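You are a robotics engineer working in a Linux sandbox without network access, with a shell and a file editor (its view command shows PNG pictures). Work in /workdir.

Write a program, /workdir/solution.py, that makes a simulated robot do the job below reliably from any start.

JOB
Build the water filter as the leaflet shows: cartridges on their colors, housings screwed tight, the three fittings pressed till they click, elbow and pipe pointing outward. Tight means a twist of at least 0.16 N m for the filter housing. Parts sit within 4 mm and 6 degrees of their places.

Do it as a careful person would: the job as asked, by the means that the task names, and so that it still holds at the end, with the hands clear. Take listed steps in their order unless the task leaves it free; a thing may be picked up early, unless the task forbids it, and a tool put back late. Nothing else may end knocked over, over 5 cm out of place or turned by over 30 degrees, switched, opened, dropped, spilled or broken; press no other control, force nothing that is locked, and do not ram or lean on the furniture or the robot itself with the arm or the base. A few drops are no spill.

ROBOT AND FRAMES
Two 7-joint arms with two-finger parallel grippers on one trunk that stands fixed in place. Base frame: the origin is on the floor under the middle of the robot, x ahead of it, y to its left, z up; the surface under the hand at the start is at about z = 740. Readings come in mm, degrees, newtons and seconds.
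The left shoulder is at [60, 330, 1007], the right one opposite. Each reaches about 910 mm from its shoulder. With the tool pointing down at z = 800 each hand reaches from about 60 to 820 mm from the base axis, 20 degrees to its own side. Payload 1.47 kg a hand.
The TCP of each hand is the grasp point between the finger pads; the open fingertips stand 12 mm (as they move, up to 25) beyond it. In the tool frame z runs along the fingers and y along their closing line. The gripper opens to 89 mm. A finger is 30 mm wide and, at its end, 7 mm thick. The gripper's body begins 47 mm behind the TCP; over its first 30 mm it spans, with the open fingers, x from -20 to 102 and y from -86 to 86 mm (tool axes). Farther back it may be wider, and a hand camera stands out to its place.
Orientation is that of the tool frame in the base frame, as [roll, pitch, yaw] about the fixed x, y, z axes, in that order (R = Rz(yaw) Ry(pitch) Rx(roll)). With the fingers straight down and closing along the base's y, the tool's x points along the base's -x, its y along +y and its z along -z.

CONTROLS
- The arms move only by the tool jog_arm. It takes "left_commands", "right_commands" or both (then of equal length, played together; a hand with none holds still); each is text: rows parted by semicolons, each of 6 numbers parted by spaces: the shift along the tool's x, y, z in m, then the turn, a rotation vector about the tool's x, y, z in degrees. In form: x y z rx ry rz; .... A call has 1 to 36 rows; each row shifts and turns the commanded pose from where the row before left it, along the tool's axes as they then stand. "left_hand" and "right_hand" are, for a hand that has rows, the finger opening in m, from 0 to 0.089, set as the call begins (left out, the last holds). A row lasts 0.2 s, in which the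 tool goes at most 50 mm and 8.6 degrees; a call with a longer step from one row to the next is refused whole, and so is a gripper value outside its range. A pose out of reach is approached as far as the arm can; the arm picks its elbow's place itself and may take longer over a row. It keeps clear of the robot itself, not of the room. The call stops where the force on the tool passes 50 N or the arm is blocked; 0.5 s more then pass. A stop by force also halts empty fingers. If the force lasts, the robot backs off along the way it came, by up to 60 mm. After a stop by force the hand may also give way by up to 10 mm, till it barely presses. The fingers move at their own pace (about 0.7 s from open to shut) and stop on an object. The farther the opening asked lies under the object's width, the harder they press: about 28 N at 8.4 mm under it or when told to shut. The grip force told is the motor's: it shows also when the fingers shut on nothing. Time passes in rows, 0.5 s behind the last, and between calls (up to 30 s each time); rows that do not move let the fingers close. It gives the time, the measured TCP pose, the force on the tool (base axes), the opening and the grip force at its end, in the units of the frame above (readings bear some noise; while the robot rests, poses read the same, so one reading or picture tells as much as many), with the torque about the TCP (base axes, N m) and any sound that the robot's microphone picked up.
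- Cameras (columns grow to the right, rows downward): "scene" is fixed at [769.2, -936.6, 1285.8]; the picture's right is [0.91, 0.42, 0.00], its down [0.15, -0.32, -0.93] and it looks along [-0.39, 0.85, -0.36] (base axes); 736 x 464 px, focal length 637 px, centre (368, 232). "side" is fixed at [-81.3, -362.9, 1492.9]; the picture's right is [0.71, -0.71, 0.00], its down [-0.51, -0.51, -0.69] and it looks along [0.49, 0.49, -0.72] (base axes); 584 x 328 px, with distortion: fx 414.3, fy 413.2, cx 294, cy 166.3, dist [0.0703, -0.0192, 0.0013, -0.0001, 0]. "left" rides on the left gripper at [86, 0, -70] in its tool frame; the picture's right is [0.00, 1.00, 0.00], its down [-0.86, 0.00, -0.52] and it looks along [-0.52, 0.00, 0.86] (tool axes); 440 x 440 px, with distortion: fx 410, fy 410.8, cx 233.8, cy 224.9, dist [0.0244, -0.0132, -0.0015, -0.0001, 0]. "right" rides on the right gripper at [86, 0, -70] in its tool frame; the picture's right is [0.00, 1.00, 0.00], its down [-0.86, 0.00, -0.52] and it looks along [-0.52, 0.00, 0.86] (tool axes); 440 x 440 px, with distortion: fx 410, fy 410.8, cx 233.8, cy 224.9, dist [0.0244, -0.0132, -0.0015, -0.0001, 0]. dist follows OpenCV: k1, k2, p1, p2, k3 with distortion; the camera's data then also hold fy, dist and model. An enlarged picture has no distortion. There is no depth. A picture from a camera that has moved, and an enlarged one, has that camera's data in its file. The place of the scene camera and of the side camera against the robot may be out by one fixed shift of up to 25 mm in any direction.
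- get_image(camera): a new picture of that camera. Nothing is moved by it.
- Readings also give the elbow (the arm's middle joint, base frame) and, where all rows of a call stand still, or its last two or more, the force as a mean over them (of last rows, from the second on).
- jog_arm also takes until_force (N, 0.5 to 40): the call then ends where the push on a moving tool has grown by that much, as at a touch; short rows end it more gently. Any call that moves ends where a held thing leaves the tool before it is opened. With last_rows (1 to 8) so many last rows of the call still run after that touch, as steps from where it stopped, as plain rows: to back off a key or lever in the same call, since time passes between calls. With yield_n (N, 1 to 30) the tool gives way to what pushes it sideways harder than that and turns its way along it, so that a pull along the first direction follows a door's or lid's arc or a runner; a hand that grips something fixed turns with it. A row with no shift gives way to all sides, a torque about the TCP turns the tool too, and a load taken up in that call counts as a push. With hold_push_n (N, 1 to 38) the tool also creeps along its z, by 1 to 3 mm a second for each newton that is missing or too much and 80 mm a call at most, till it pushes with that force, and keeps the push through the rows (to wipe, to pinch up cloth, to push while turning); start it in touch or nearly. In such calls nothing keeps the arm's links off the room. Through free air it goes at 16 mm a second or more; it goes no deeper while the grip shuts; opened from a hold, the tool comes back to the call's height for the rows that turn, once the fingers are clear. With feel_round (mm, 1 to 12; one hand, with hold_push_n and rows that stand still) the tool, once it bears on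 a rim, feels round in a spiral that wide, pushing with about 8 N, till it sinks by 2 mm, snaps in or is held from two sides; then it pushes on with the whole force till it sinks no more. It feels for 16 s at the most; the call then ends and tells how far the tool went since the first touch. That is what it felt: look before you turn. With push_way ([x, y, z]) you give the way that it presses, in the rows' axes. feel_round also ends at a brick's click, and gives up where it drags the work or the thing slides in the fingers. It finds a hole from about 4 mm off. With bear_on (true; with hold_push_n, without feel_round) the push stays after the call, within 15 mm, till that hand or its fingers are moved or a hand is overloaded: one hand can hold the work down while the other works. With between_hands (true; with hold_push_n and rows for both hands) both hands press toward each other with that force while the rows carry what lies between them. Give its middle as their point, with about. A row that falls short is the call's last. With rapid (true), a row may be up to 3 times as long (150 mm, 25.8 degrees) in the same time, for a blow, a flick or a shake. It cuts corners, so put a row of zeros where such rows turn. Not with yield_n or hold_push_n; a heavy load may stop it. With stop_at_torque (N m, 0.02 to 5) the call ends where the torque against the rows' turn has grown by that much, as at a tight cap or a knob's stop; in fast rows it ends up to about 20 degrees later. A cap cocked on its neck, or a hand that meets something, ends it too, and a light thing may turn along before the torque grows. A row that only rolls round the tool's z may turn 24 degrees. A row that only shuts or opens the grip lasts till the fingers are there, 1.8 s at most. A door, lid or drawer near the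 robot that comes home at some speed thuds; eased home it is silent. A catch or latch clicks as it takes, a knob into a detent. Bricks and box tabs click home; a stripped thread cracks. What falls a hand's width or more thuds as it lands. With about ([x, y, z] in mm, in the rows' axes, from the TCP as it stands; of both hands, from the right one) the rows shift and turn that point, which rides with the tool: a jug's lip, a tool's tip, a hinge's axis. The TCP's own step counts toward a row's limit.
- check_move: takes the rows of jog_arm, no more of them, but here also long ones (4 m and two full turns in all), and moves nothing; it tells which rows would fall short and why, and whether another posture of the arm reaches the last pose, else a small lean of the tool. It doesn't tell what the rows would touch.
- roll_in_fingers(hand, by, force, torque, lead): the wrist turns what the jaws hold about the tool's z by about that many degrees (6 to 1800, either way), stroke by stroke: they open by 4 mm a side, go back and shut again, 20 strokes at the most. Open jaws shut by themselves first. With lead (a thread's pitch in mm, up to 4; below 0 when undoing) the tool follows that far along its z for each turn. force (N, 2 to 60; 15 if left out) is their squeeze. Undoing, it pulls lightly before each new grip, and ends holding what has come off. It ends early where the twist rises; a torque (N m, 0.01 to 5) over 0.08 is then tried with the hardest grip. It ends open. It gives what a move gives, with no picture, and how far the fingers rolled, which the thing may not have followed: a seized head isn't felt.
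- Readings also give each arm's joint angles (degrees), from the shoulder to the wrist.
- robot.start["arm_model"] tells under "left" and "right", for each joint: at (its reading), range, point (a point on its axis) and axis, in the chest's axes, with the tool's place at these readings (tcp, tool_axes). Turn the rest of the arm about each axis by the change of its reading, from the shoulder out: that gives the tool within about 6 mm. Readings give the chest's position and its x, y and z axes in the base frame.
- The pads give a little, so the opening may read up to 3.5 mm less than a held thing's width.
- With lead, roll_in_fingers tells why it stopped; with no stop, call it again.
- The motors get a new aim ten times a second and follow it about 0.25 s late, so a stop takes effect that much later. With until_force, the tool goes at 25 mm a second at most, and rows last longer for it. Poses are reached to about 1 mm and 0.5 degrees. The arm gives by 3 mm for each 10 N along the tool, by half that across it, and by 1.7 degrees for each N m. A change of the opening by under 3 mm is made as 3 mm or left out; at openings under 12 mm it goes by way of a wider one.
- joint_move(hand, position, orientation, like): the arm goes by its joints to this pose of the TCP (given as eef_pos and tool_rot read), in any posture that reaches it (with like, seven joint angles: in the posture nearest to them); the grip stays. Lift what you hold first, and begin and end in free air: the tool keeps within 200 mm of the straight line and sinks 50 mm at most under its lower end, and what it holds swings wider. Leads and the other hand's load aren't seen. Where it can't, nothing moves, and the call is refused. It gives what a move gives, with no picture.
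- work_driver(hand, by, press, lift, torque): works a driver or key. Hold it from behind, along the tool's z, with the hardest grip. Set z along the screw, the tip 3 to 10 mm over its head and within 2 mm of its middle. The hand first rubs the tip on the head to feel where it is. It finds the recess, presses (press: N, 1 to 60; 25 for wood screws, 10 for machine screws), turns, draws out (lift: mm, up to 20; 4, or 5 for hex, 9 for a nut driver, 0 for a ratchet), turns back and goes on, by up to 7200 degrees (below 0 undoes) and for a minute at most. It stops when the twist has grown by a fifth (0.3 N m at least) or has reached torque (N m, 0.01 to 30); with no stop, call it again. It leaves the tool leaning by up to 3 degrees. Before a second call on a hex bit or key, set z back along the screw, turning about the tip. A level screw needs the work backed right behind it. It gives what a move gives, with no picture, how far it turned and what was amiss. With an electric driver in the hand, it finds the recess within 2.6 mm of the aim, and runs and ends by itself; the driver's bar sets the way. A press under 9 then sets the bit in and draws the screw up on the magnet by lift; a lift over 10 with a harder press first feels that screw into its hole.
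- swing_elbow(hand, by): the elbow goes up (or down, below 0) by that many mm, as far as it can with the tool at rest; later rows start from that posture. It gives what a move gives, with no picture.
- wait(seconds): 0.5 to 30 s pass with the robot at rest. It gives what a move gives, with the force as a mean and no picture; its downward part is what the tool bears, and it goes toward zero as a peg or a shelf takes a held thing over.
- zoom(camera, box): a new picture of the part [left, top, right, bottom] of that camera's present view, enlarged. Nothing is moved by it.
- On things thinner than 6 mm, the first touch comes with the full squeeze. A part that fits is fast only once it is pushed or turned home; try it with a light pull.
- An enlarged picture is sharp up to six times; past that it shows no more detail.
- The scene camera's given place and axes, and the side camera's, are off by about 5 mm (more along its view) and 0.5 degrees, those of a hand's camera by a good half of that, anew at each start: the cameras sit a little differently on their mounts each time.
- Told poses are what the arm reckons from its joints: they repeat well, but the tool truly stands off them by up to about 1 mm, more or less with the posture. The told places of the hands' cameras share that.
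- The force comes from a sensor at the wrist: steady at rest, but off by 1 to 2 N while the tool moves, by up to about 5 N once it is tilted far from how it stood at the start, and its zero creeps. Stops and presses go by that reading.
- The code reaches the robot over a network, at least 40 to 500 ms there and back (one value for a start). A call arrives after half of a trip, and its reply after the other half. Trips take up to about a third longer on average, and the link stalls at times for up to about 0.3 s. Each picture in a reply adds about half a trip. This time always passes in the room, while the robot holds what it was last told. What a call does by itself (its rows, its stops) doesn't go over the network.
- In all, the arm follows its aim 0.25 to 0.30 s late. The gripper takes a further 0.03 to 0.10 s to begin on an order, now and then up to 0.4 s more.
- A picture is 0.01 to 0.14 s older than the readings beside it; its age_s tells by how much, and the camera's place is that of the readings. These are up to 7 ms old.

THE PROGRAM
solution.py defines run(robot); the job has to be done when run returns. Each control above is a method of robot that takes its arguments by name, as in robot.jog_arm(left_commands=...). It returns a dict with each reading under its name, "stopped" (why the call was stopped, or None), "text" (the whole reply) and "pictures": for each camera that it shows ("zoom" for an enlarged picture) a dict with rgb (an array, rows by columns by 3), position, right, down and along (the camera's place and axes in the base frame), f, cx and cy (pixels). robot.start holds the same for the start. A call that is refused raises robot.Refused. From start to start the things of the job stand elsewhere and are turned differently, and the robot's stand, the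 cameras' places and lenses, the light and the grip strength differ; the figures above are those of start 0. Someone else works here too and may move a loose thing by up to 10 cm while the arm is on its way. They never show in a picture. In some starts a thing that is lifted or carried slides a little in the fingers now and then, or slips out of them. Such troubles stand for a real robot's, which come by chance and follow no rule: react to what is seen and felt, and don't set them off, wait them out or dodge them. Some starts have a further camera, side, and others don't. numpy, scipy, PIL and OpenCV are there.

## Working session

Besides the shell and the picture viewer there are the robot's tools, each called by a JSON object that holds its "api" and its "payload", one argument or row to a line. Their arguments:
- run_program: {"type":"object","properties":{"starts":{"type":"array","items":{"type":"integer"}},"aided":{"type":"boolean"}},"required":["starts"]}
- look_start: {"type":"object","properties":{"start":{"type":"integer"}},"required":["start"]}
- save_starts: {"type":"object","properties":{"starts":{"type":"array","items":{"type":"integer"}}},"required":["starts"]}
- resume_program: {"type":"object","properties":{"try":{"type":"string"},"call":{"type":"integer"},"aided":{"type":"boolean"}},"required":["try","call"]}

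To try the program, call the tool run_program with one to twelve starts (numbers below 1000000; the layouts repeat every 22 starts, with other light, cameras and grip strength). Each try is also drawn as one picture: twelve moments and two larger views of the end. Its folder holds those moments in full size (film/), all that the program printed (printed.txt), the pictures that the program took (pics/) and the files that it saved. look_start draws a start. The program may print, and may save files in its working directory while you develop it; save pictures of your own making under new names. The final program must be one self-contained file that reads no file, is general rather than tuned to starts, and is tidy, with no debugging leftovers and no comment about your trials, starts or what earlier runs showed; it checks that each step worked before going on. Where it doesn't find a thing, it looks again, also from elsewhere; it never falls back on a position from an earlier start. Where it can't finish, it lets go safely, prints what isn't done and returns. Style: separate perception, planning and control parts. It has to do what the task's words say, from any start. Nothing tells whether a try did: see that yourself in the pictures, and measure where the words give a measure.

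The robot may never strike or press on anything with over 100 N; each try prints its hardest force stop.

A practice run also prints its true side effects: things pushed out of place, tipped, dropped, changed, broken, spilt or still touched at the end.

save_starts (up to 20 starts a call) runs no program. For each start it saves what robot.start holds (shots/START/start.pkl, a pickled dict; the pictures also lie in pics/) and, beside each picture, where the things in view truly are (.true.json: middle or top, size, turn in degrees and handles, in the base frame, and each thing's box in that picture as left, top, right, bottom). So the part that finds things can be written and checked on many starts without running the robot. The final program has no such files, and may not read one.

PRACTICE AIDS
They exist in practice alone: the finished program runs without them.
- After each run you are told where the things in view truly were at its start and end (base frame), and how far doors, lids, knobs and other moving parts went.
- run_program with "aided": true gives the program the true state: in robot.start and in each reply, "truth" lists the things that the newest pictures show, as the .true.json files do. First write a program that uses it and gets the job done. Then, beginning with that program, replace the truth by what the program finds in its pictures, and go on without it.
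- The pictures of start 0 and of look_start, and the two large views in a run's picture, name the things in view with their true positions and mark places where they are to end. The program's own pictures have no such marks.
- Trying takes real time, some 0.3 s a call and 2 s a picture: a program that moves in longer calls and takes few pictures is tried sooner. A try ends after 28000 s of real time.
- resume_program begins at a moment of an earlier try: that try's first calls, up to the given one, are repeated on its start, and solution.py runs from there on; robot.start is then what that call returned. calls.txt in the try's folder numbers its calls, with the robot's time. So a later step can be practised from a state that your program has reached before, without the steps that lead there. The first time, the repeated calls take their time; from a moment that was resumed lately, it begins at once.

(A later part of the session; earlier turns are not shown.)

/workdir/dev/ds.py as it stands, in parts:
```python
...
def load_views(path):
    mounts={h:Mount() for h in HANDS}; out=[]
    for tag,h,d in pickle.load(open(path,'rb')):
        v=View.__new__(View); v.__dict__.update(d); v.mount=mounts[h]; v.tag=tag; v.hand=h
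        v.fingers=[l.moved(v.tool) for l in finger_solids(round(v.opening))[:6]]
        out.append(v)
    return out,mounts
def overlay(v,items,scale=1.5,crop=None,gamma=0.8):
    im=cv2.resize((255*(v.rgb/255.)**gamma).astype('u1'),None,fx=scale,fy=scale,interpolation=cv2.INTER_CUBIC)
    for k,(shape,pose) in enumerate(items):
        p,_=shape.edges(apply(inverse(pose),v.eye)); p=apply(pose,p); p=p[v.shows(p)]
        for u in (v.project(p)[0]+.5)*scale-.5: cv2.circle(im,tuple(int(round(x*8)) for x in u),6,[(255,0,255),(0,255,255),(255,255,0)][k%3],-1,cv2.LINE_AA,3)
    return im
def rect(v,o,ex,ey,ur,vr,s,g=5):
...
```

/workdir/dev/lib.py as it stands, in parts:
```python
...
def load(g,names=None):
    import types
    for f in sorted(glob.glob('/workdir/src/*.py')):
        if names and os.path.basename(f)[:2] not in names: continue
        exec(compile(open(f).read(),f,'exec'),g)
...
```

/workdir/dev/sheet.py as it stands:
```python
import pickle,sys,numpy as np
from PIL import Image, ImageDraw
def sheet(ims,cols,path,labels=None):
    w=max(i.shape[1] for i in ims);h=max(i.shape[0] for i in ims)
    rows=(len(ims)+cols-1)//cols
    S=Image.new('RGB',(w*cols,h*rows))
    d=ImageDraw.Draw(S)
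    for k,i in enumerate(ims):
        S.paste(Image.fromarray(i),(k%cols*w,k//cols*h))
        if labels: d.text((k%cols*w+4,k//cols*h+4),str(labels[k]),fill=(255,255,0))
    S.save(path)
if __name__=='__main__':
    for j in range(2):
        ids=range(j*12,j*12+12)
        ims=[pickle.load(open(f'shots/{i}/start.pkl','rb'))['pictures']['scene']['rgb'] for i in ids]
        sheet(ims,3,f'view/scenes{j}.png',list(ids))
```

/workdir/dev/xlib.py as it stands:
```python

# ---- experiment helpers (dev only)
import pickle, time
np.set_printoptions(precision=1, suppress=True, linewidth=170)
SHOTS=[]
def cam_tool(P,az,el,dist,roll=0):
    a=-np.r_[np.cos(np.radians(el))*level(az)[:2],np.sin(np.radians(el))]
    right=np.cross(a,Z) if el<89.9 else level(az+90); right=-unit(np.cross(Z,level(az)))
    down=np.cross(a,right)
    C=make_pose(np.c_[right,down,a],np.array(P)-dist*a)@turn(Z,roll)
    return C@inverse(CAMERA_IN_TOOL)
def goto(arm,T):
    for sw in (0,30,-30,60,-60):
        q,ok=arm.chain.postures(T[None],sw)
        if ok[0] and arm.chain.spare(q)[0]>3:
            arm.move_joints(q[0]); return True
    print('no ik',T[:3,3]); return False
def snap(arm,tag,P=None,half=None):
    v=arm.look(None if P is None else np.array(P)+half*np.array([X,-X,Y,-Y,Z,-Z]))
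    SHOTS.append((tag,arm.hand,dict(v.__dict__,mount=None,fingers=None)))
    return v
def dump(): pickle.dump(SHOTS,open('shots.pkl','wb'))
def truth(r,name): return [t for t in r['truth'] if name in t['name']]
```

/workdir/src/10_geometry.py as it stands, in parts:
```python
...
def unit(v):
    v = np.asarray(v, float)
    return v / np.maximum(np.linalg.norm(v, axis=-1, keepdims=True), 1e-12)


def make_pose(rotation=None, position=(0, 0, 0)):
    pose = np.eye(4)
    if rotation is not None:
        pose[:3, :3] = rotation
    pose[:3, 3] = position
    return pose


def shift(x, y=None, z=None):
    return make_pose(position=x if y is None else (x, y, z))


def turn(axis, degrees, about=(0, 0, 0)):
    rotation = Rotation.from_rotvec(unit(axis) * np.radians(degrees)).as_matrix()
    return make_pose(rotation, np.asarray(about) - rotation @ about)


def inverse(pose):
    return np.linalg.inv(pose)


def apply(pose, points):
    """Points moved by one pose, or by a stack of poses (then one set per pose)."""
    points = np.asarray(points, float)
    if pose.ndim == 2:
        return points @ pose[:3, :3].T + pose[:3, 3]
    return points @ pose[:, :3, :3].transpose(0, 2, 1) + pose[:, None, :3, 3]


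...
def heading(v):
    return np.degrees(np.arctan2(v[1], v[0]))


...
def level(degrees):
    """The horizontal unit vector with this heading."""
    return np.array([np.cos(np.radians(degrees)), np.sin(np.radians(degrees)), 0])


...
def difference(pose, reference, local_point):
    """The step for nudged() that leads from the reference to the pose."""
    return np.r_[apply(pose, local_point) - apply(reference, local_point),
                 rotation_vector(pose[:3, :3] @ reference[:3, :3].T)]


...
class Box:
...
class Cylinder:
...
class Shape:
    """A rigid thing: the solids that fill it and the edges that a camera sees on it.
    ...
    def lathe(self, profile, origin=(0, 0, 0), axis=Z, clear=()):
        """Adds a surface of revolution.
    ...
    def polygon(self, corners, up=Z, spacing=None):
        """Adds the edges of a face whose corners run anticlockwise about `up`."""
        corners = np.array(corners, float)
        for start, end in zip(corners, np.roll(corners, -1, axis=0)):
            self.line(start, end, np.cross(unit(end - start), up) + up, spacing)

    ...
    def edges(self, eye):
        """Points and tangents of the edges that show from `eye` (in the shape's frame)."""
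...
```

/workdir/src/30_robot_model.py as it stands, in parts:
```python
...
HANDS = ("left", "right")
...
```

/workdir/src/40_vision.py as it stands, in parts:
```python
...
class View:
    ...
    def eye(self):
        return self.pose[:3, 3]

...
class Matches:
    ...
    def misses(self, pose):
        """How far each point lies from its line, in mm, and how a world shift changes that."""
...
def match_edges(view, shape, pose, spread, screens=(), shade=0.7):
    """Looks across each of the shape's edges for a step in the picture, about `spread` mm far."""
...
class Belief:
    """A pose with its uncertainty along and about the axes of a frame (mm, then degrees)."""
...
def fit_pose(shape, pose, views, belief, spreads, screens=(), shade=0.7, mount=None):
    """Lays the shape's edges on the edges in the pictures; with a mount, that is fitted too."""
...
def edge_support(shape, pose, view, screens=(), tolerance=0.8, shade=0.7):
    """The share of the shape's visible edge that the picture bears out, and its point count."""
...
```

View /workdir/view/a.png

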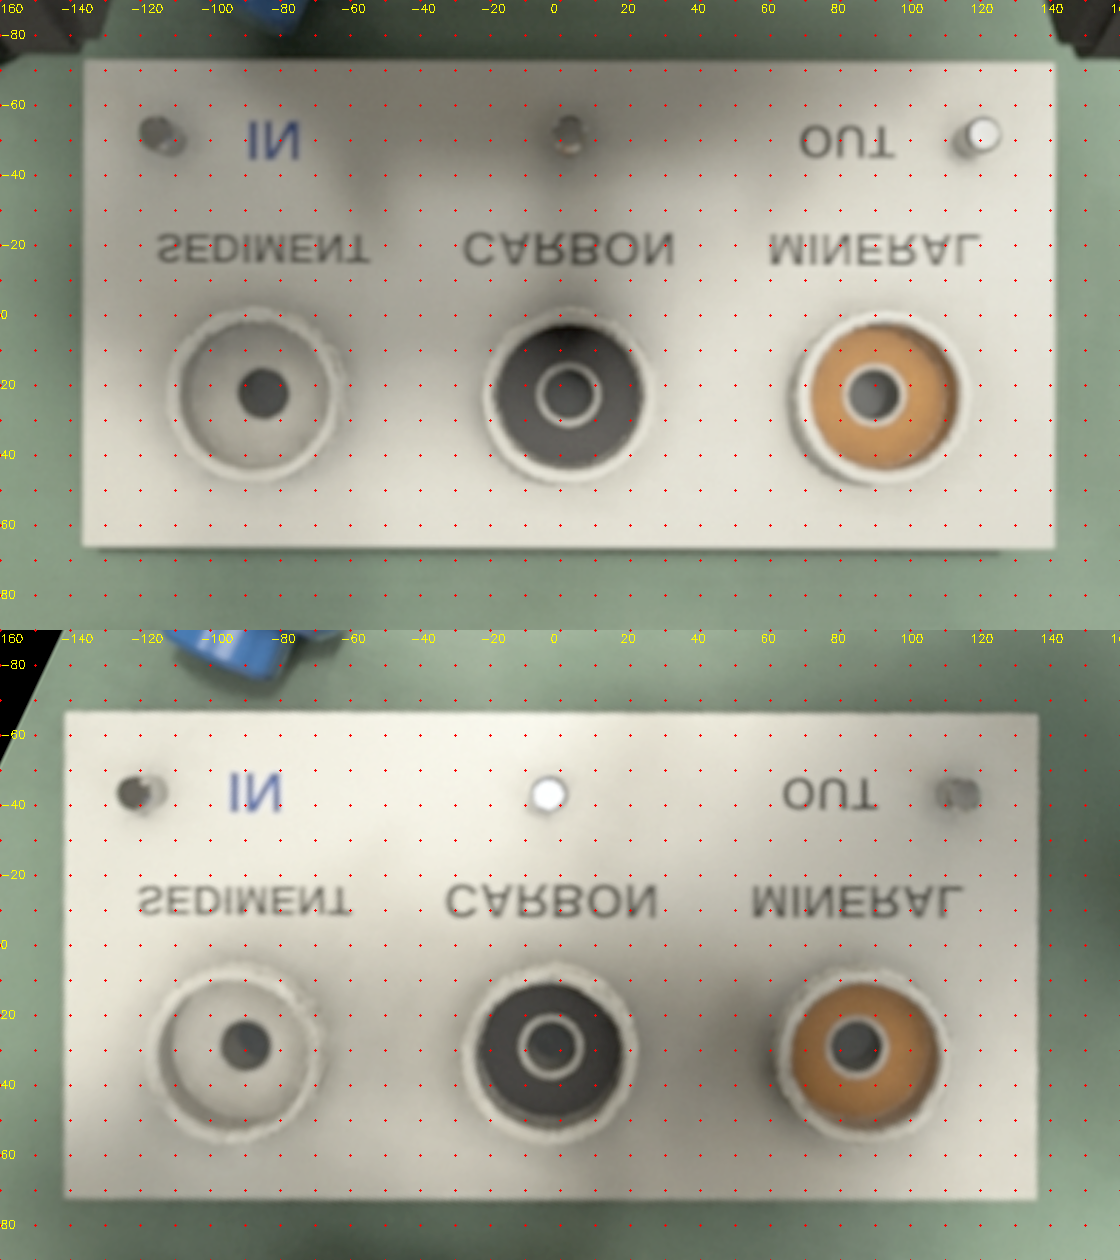

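View /workdir/view/b.png

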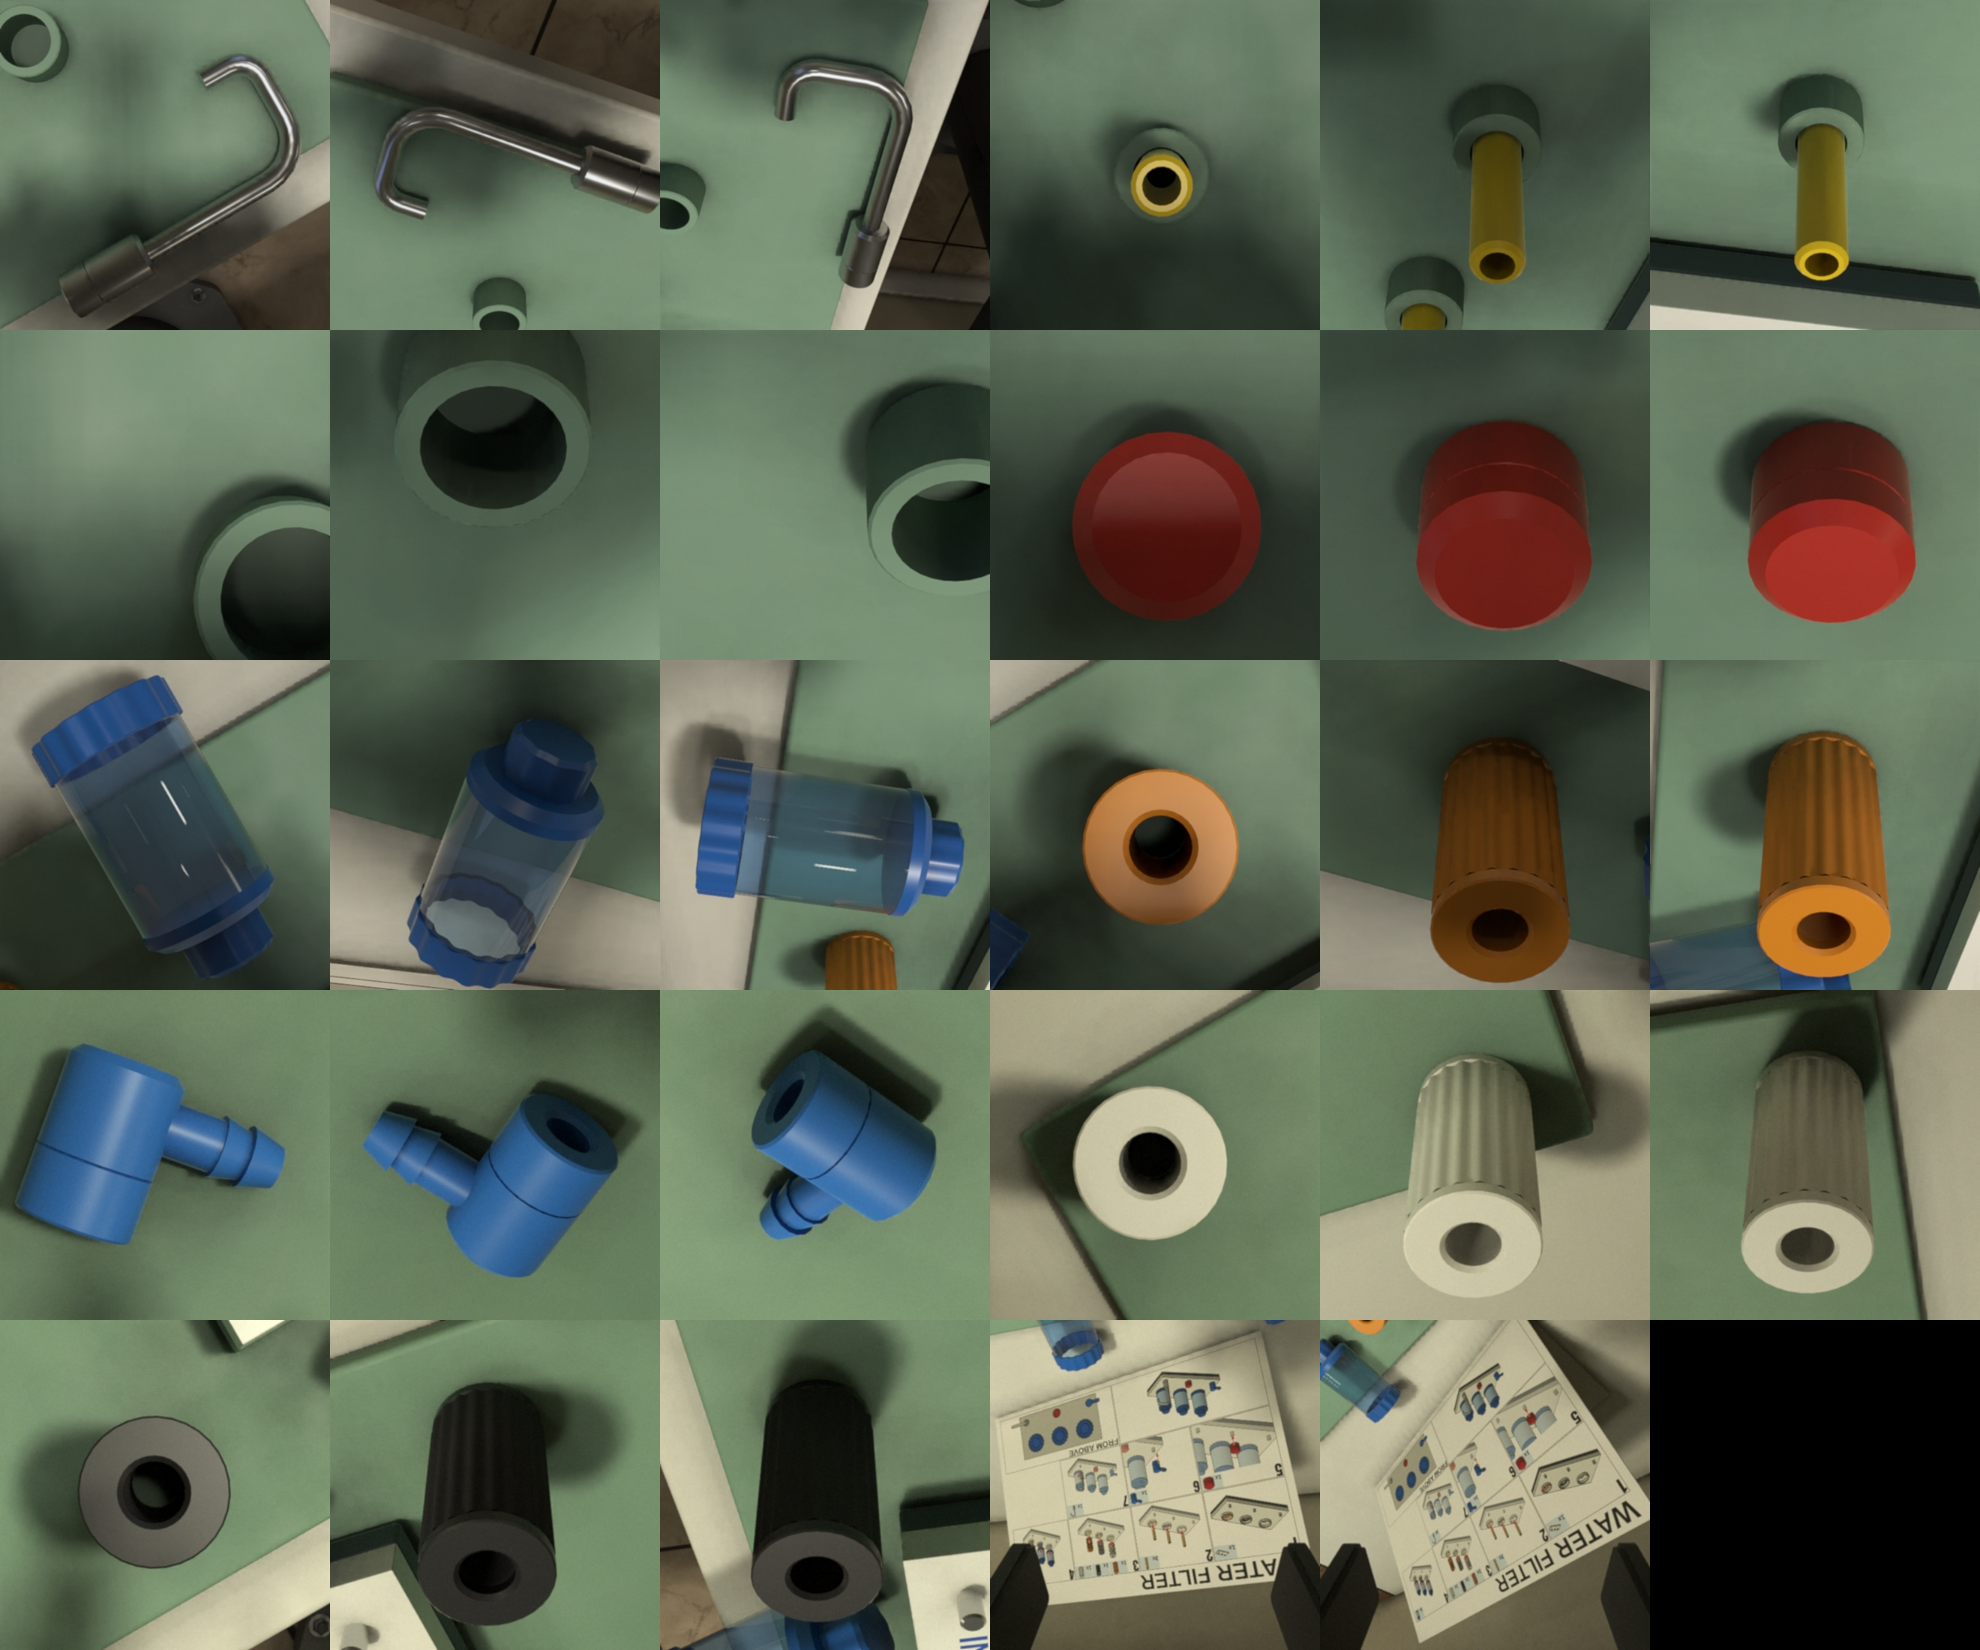

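```bash
cd /workdir; cat > dev/t.py <<'E'
exec(open('/workdir/dev/ds.py').read())
V,M=load_views('runs/006_start7/shots.pkl')
B=[v for v in V if v.tag[:4]=='base']
D=dict(px=87,py=25,ro=24,ri=21,rh=7.5,hn=13,qx=115,qy=-45,hq=13,rq=5,L=140,W=70,hh=0)
def base(D):
    s=Shape(3.0)
    plate=Box((-D['L'],-D['W'],-32),(D['L'],D['W'],0)); s.solids.append(plate); s.screens.append(Box((-139,-69,-32),(139,69,-0.5)))
    s.polygon([(-D['L'],-D['W'],0),(D['L'],-D['W'],0),(D['L'],D['W'],0),(-D['L'],D['W'],0)],spacing=8)
    for k in (-1,0,1):
        s.lathe([(D['ro'],0,0),(D['ro'],D['hn'],0),(D['ri'],D['hn'],k!=-1),(D['ri'],0,0),(D['rh'],D['hh'],1),(D['rh'],-12,0)],(k*D['px'],D['py'],0))
        s.lathe([(D['rq'],0,0),(D['rq'],D['hq']-1,0),(D['rq']-1,D['hq'],1),(0,D['hq'],0)],(k*D['qx'],D['qy'],0))
    return s
T=shift(448,59,784)@turn(Z,-90)
bel=Belief(T,(50,50,50,0.2,0.2,20))
for it in range(4):
    S=base(D)
    for h in ('right','left'):
        T1=fit_pose(S,T,[v for v in B if v.hand==h],bel,(5,3,2,1,.6,.4) if it==0 else (1,.6,.4),mount=M[h])
        d=difference(M[h].correction,np.eye(4),np.zeros(3)); print(h,T1[:3,3].round(2).tolist(),round(heading(T1[:3,0]),2),d[:3].round(2).tolist(),np.degrees(d[3:]).round(2).tolist())
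        if h=='right': T=T1
    # dims by regression
    keys=list(D); A=[];b=[];W=[]
    for v in B:
        if v.hand!='right': continue
        Tv=fit_pose(S,T,[v],Belief(T,(.5,.5,.5,.1,.1,.1)),(.6,.4))
        m=match_edges(v,S,Tv,0.6); miss,slope,pts=m.misses(Tv); sl=slope@Tv[:3,:3]
        cols=[]
        for k in keys:
            S2=base(dict(D,**{k:D[k]+0.05})); p2,_=S2.edges(apply(inverse(Tv),v.eye))
            dd=m.points[:,None]-p2[None]; j=np.linalg.norm(dd,axis=2).argmin(1); mv=p2[j]-m.points
            mv[np.linalg.norm(mv,axis=1)>0.1]=0
            cols.append((mv*sl).sum(1)/0.05)
        A.append(np.array(cols).T); b.append(miss); W.append(m.strength/(1+(miss/.5)**2))
    A=np.vstack(A);b=np.hstack(b);W=np.hstack(W)
    x=np.linalg.solve(A.T@(A*W[:,None])+np.eye(len(keys)),A.T@(b*W))
    for k,e in zip(keys,x):
        if k not in 'LW': D[k]=round(D[k]+e,2)
    print({k:float(v) for k,v in D.items()},x[-3:-1].round(2).tolist(),np.sqrt((W*b*b).sum()/W.sum()))
pickle.dump({h:M[h].correction for h in HANDS},open('runs/006_start7/mounts.pkl','wb'))
sheet([overlay(v,[(S,T)]) for v in (B[1],B[2],B[13],B[20])],2,'view/a.png')
E
time python3 dev/t.py
```

```text
right [448.54, 58.61, 782.8] -90.12 [0.1, -3.19, -1.39] [0.06, -0.28, 0.18]
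left [447.3, 58.88, 784.06] -89.84 [1.87, -0.37, -2.23] [-0.1, 0.05, -0.01]
{'px': 87.2, 'py': 25.19, 'ro': 24.09, 'ri': 20.75, 'rh': 7.42, 'hn': 12.66, 'qx': 114.87, 'qy': -45.6, 'hq': 12.89, 'rq': 4.97, 'L': 140.0, 'W': 70.0, 'hh': -0.01} [-0.05, 0.11] 0.4267615782846873
right [448.51, 58.59, 782.95] -90.15 [0.1, -3.42, -1.47] [0.02, -0.29, 0.22]
left [447.36, 58.78, 783.73] -89.82 [1.88, -0.03, -2.05] [-0.04, 0.05, -0.04]
{'px': 87.48, 'py': 25.44, 'ro': 24.17, 'ri': 20.51, 'rh': 7.23, 'hn': 12.26, 'qx': 114.81, 'qy': -46.03, 'hq': 12.72, 'rq': 4.99, 'L': 140.0, 'W': 70.0, 'hh': 0.0} [-0.06, 0.1] 0.39374797060578337
right [448.64, 58.6, 782.74] -90.1 [-0.31, -3.18, -1.26] [0.07, -0.23, 0.2]
left [447.37, 58.73, 783.75] -89.79 [1.94, -0.16, -2.1] [-0.06, 0.04, -0.05]
{'px': 87.62, 'py': 25.63, 'ro': 24.2, 'ri': 20.28, 'rh': 7.08, 'hn': 11.87, 'qx': 114.74, 'qy': -46.35, 'hq': 12.62, 'rq': 5.02, 'L': 140.0, 'W': 70.0, 'hh': 0.3} [-0.08, 0.1] 0.33328611577188283
right [448.59, 58.64, 782.68] -90.1 [-0.29, -3.49, -1.13] [0.02, -0.23, 0.2]
left [447.38, 58.72, 783.72] -89.8 [1.78, -0.42, -2.0] [-0.1, 0.06, -0.05]
{'px': 87.67, 'py': 25.7, 'ro': 24.23, 'ri': 20.22, 'rh': 7.06, 'hn': 11.75, 'qx': 114.71, 'qy': -46.56, 'hq': 12.55, 'rq': 5.04, 'L': 140.0, 'W': 70.0, 'hh': 0.39} [-0.1, 0.09] 0.2714450063210951
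real	0m13.588s
user	0m11.:00s
sys	0m1.759s
```

View /workdir/view/a.png

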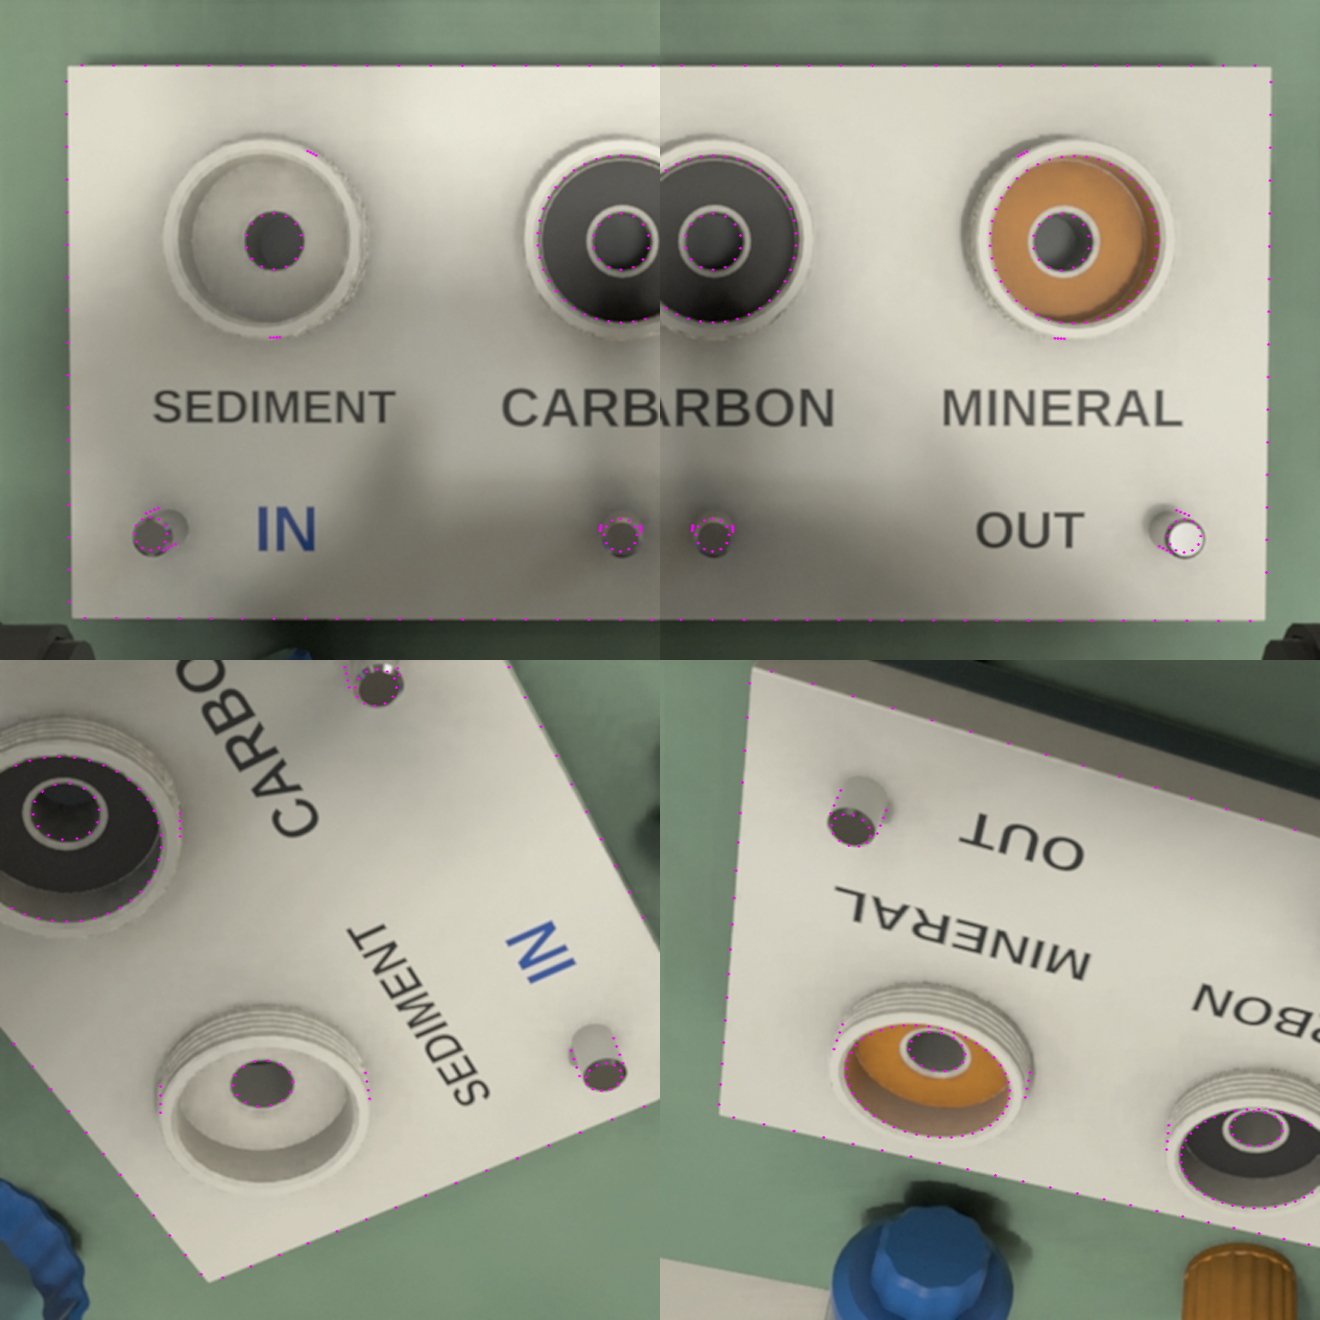

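```bash
cd /workdir; sed -i "s/^D=dict.*/D=dict(px=88,py=26,ro=24.2,ri=20.2,rh=7.05,hn=11.7,qx=115,qy=-48,hq=14,rq=5,L=140,W=70,hh=0.3)/; s/for it in range(4)/for it in range(6)/; s/^sheet.*//" dev/t.py; python3 dev/t.py | tail -6
cat > dev/t2.py <<'E'
exec(open('/workdir/dev/ds.py').read())
V,M=load_views('runs/006_start7/shots.pkl')
for h,c in pickle.load(open('runs/006_start7/mounts.pkl','rb')).items(): M[h].correction=c
g=lambda t:[v for v in V if v.tag==t]
def side(v,P,r,z0,z1,s):
    d=unit((v.eye-np.array(P))*[1,1,0]); return rect(v,P,np.cross(Z,d),Z,(-r,r),(z0,z1),s)
ims=[rect(g('pipe')[0],[337,-265,760],Y,X,(-75,75),(-60,60),5),
     rect(g('housing')[0],[617,-16,780.5],X,Y,(-62,62),(-50,50),6),
     rect(g('elbow')[0],[415,391,764],level(40),level(130),(-32,32),(-25,25),11),
     rect(g('riser')[0],[448,-146,820],X,Y,(-16,16),(-13,13),22,2),
     rect(g('white')[0],[614,442,832],X,Y,(-28,28),(-22,22),13),
     rect(g('holder')[1],[438,-231,774],X,Y,(-25,35),(-35,15),12)]
sheet(ims,3,'view/a.png')
E
python3 dev/t2.py
```

```text
right [448.47, 58.65, 782.97] -90.13 [-0.22, -4.14, -1.49] [-0.09, -0.24, 0.21]
left [447.3, 58.69, 784.08] -89.8 [1.77, -0.51, -2.55] [-0.12, 0.06, -0.03]
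{'px': 87.82, 'py': 25.9, 'ro': 24.28, 'ri': 20.23, 'rh': 7.06, 'hn': 11.31, 'qx': 114.85, 'qy': -46.99, 'hq': 12.79, 'rq': 4.92, 'L': 140.0, 'W': 70.0, 'hh': 0.04} [-0.05, 0.12] 0.24715614604407216
right [448.47, 58.65, 783.0] -90.12 [-0.22, -4.16, -1.49] [-0.1, -0.24, 0.2]
left [447.29, 58.7, 784.11] -89.8 [1.75, -0.55, -2.56] [-0.13, 0.07, -0.02]
{'px': 87.82, 'py': 25.9, 'ro': 24.28, 'ri': 20.23, 'rh': 7.06, 'hn': 11.27, 'qx': 114.84, 'qy': -46.96, 'hq': 12.75, 'rq': 4.92, 'L': 140.0, 'W': 70.0, 'hh': 0.01} [-0.05, 0.11] 0.24547851699474588
```

View /workdir/view/a.png

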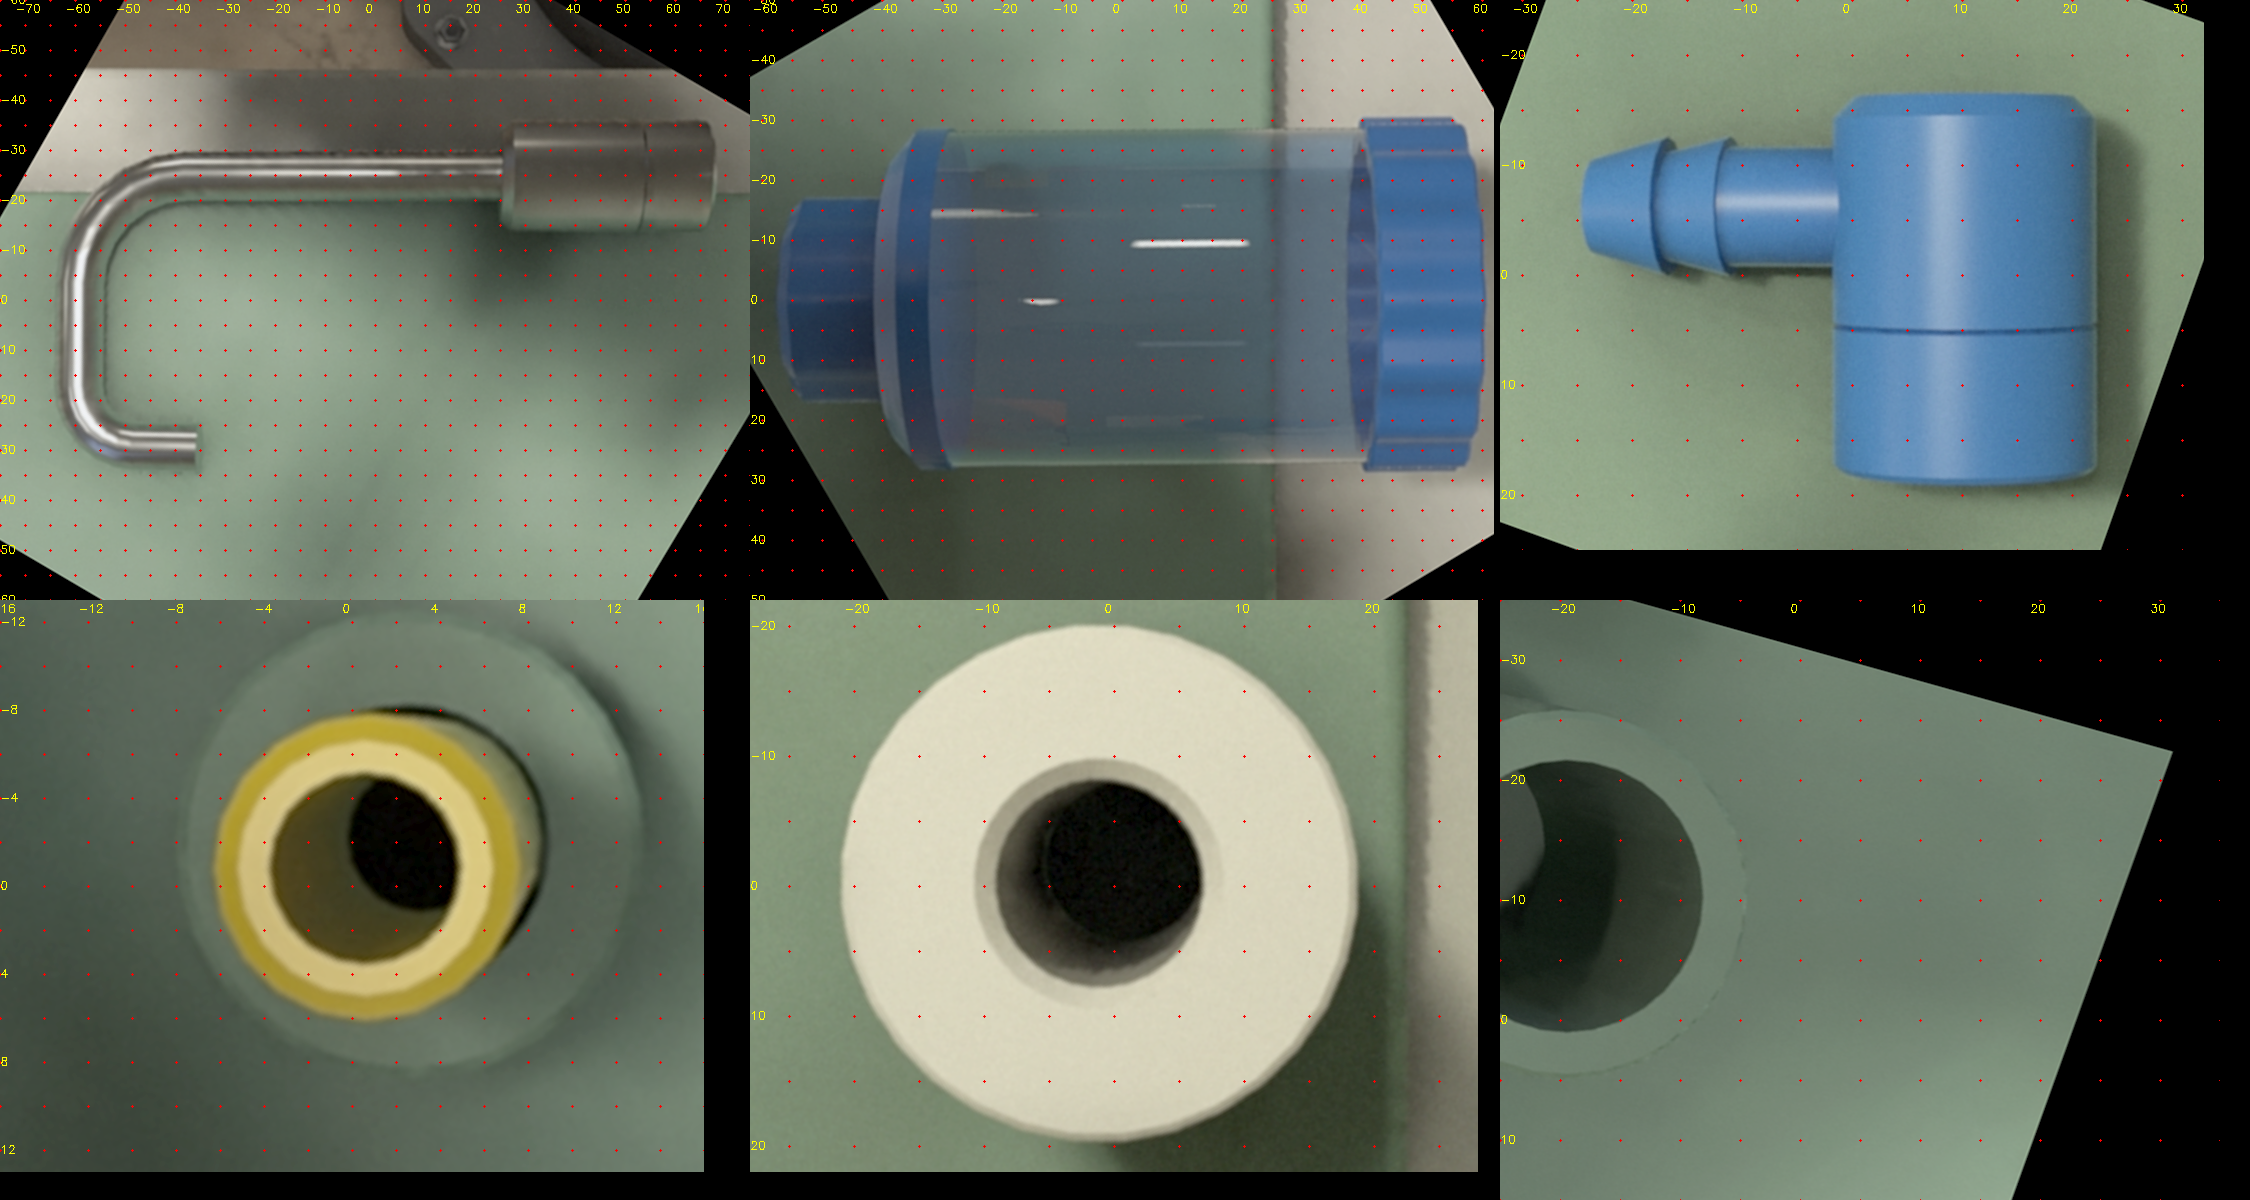

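```bash
cd /workdir; cat > src/20_kit.py <<'E'

# =============================================================================
# The kit's models
# =============================================================================
# A part's frame has its origin in the middle of the end that meets the base,
# z along its axis and x toward its barb or spout. The base's frame lies on its
# plate, with x from IN to OUT and y from the pins to the sockets. The board's
# frame lies on its top, with x toward the risers' holders and y toward the leaflet.

TABLE_TOP = 740.0
BOARD_THICKNESS = 12.0
BOARD_HALF = np.array([420.0, 165.0])
BASE_THICKNESS = 32.0
NECK_HEIGHT = 12.0
PIN_HEIGHT = 13.0
SOCKETS = [np.array([x, 26.0, 0]) for x in (-88, 0, 88)]
PINS = {"elbow": np.array([-115.0, -47, 0]), "knob": np.array([0.0, -47, 0]),
        "pipe": np.array([115.0, -47, 0])}
RISER_HOLDERS = [np.array([205.0, y, 0]) for y in (-30, 40, 110)]
PIPE_HOLDER = np.array([300.0, -60, 0])
HOLDER_HEIGHT = 22.0


def rectangle(half, height=0.0):
    return [(x * half[0], y * half[1], height) for x, y in ((-1, -1), (1, -1), (1, 1), (-1, 1))]


def base_shape():
    shape = Shape(3.0)
    shape.solids = [Box((-140, -70, -BASE_THICKNESS), (140, 70, 0))]
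    shape.polygon(rectangle((140, 70)), spacing=7)
    for socket in SOCKETS:
        shape.solids.append(Cylinder(socket, socket + NECK_HEIGHT * Z, 24.5))
        shape.lathe([(24.3, 0, 0), (24.3, 11.4, 0), (20.3, 11.4, 1), (20.3, 0, 0), (7.1, 0, 1),
                     (7.1, -12, 0)], socket)
    for pin in PINS.values():
        shape.solids.append(Cylinder(pin, pin + PIN_HEIGHT * Z, 5))
        shape.lathe([(5, 0, 0), (5, 12, 0), (4, 13, 1), (0, 13, 0)], pin)
    return shape


def holder_shape():
    shape = Shape(2.5)
    shape.solids = [Cylinder((0, 0, 0), HOLDER_HEIGHT * Z, 15.5)]
    shape.lathe([(15.4, 0, 0), (15.4, 21, 0), (14.6, 22, 0), (11.4, 22, 1), (11.4, 0, 0)])
    return shape


def board_shape():
    shape = Shape(3.0)
    shape.solids = [Box((*-BOARD_HALF, -BOARD_THICKNESS), (*BOARD_HALF, 0))]
    shape.solids += [Cylinder(place, place + 16 * Z, 12.5) for place in RISER_HOLDERS]
    shape.polygon(rectangle(BOARD_HALF), spacing=12)
    return shape


def riser_shape():
    shape = Shape(2.0)
    shape.solids = [Cylinder((0, 0, 0), 68 * Z, 7)]
    shape.lathe([(4.3, 5, 0), (4.3, 0, 1), (5.8, 0, 0), (7, 1.2, 1), (7, 66.8, 1), (5.8, 68, 0),
                 (4.3, 68, 1), (4.3, 63, 0)])
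    return shape


def cartridge_shape():
    shape = Shape(3.0)
    shape.solids = [Cylinder((0, 0, 0), 80 * Z, 20)]
    shape.lathe([(8, 10, 0), (8, 1.5, 1), (9.5, 0, 0), (19.7, 0.3, 1), (19.7, 79.7, 1),
                 (9.5, 80, 0), (8, 78.5, 1), (8, 70, 0)])
    return shape


def housing_shape():
    shape = Shape(3.0)
    shape.solids = [Cylinder((0, 0, 0), 15 * Z, 29), Cylinder(15 * Z, 95 * Z, 27.5),
                    Cylinder(95 * Z, 110 * Z, 16.5)]
    shape.lathe([(25.5, 0, 0), (28.4, 0, 1), (28.4, 15, 1), (27.3, 15, 0), (27.3, 85, 1),
                 (27.3, 90, 0), (23, 95, 1), (16.3, 95, 0), (16.3, 108, 0), (14.8, 110, 1),
                 (0, 110, 0)], clear=(3,))
    return shape


def knob_shape():
    shape = Shape(2.0)
    shape.solids = [Cylinder((0, 0, 0), 24 * Z, 14)]
    shape.lathe([(5.2, 8, 0), (5.2, 1.2, 1), (6.4, 0, 0), (13.9, 0.3, 1), (13.9, 21, 1),
                 (11, 24, 1), (0, 24, 0)])
    return shape


def elbow_shape():
    shape = Shape(2.0)
    barb = 24.5 * Z
    shape.solids = [Cylinder((0, 0, 0), 34 * Z, 12), Cylinder(barb + 12 * X, barb + 29 * X, 6.2),
                    Cylinder(barb + 29 * X, barb + 35 * X, 5)]
    shape.lathe([(5.2, 8, 0), (5.2, 1.2, 1), (6.4, 0, 0), (11.9, 0.3, 1), (11.9, 14, 1),
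                 (11.9, 32, 1), (10, 34, 1), (0, 34, 0)])
    shape.lathe([(5.4, 11, 0), (5.4, 21, 0), (6.4, 21, 0), (5, 27, 0), (6.4, 27, 0), (4, 35, 1),
                 (0, 35, 0)], barb, X)
    return shape


def _arc(centre, radius, degrees):
    return [np.array(centre) + radius * np.array([np.cos(a), 0, np.sin(a)])
            for a in np.radians(degrees)]


PIPE_PATH = np.array([40 * Z, *_arc((24, 0, 101.5), 24, (180, 157, 135, 112, 90)),
                      *_arc((41.5, 0, 112.5), 13, (90, 60, 30, 0)), (54.5, 0, 103)])


def pipe_shape():
    shape = Shape(2.5)
    shape.solids = [Cylinder((0, 0, 0), 40 * Z, 11)]
    shape.solids += [Cylinder(PIPE_PATH[a], PIPE_PATH[b], 5.5)
                     for a, b in ((0, 1), (1, 3), (3, 5), (5, 6), (6, 8), (8, 10))]
    shape.lathe([(5.2, 8, 0), (5.2, 1.2, 0), (6.4, 0, 0), (10.9, 0.3, 1), (10.9, 14, 1),
                 (10.9, 38.5, 1), (9.5, 40, 0), (0, 40, 0)])
    for start, end in zip(PIPE_PATH, PIPE_PATH[1:]):
        length = np.linalg.norm(end - start)
        shape.lathe([(4.9, 0, 0), (4.9, length, 0)], start, end - start)
    shape.lathe([(4.9, -1, 0), (4.9, 0, 1), (0, 0, 0)], PIPE_PATH[-1], -Z)
    return shape

E
cat > dev/t2.py <<'E'
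exec(open('/workdir/dev/ds.py').read())
V,M=load_views('runs/006_start7/shots.pkl')
for h,c in pickle.load(open('runs/006_start7/mounts.pkl','rb')).items(): M[h].correction=c
g=lambda t:[v for v in V if v.tag==t]
def fr(z,x,p): z=unit(z); x=unit(x-z*(x@z)); return make_pose(np.c_[x,np.cross(z,x),z],p)
items=[('pipe',pipe_shape(),fr(-Y,X,[312.5,-198,762])),('housing',housing_shape(),fr(-X,Y,[673,-16,780.5])),
 ('elbow',elbow_shape(),fr(-level(130),-level(40),np.array([415,391,764])+10*level(40)+18*level(130))),
 ('riser',riser_shape(),shift(448,-146,752)),('white',cartridge_shape(),shift(614,442,752)),('black',cartridge_shape(),shift(354,244,752)),('knob',knob_shape(),shift(591,-296,752)),('holder',holder_shape(),shift(418.5,-241.5,752))]
ims=[]
for tag,S,T in items:
    t=time.time()
    T=fit_pose(S,T,g(tag),Belief(T,(10,10,10,15,15,15)),(3,2,1,.6,.4))
    print(tag,T[:3,3],apply(T,S.solids[0].centre),T[:3,2].round(3).tolist(),T[:3,0].round(2).tolist(),[np.round(edge_support(S,T,v),2).tolist() for v in g(tag)],round(time.time()-t,2))
    ims+=[overlay(v,[(S,T)],1.1) for v in (g(tag)[:2] if tag in('pipe','housing','elbow','knob') else g(tag)[1:2])]
sheet(ims,4,'view/a.png')
E
python3 dev/t2.py
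```

```text
pipe [ 313.1 -199.2  764.2] [ 312.9 -219.2  762.9] [-0.013, -0.998, -0.065] [1.0, -0.01, 0.01] [[0.56, 210.0], [0.67, 200.0], [0.71, 212.0]] 0.12
housing [672.6 -16.8 778.3] [665.1 -16.8 778.4] [-1.0, 0.01, 0.013] [0.01, 1.0, -0.0] [[0.58, 256.0], [0.6, 256.0], [0.57, 254.0]] 0.09
elbow [411.1 411.  764.3] [421.8 397.8 764.4] [0.63, -0.776, 0.01] [-0.76, -0.62, -0.21] [[0.79, 141.0], [0.89, 162.0], [0.87, 159.0]] 0.09
riser [ 448.9 -146.9  751.4] [ 448.8 -146.7  785.4] [-0.004, 0.005, 1.0] [1.0, 0.04, 0.0] [[0.94, 115.0], [0.71, 112.0], [0.73, 112.0]] 0.08
white [612.9 441.1 752.5] [612.8 441.3 792.5] [-0.003, 0.003, 1.0] [1.0, -0.02, 0.0] [[0.86, 69.0], [0.7, 130.0], [0.78, 130.0]] 0.08
black [353.  244.4 752.8] [353.  244.2 792.8] [0.001, -0.006, 1.0] [1.0, 0.07, -0.0] [[0.87, 70.0], [0.84, 130.0], [0.88, 130.0]] 0.08
knob [ 590.9 -296.4  751.4] [ 590.8 -296.5  763.4] [-0.006, -0.011, 1.0] [1.0, -0.02, 0.01] [[0.92, 81.0], [0.83, 119.0], [0.87, 120.0]] 0.09
holder [ 418.4 -241.7  751.6] [ 418.6 -241.6  762.6] [0.012, 0.009, 1.0] [1.0, -0.06, -0.01] [[0.81, 26.0], [0.77, 44.0], [0.84, 26.0]] 0.08
```

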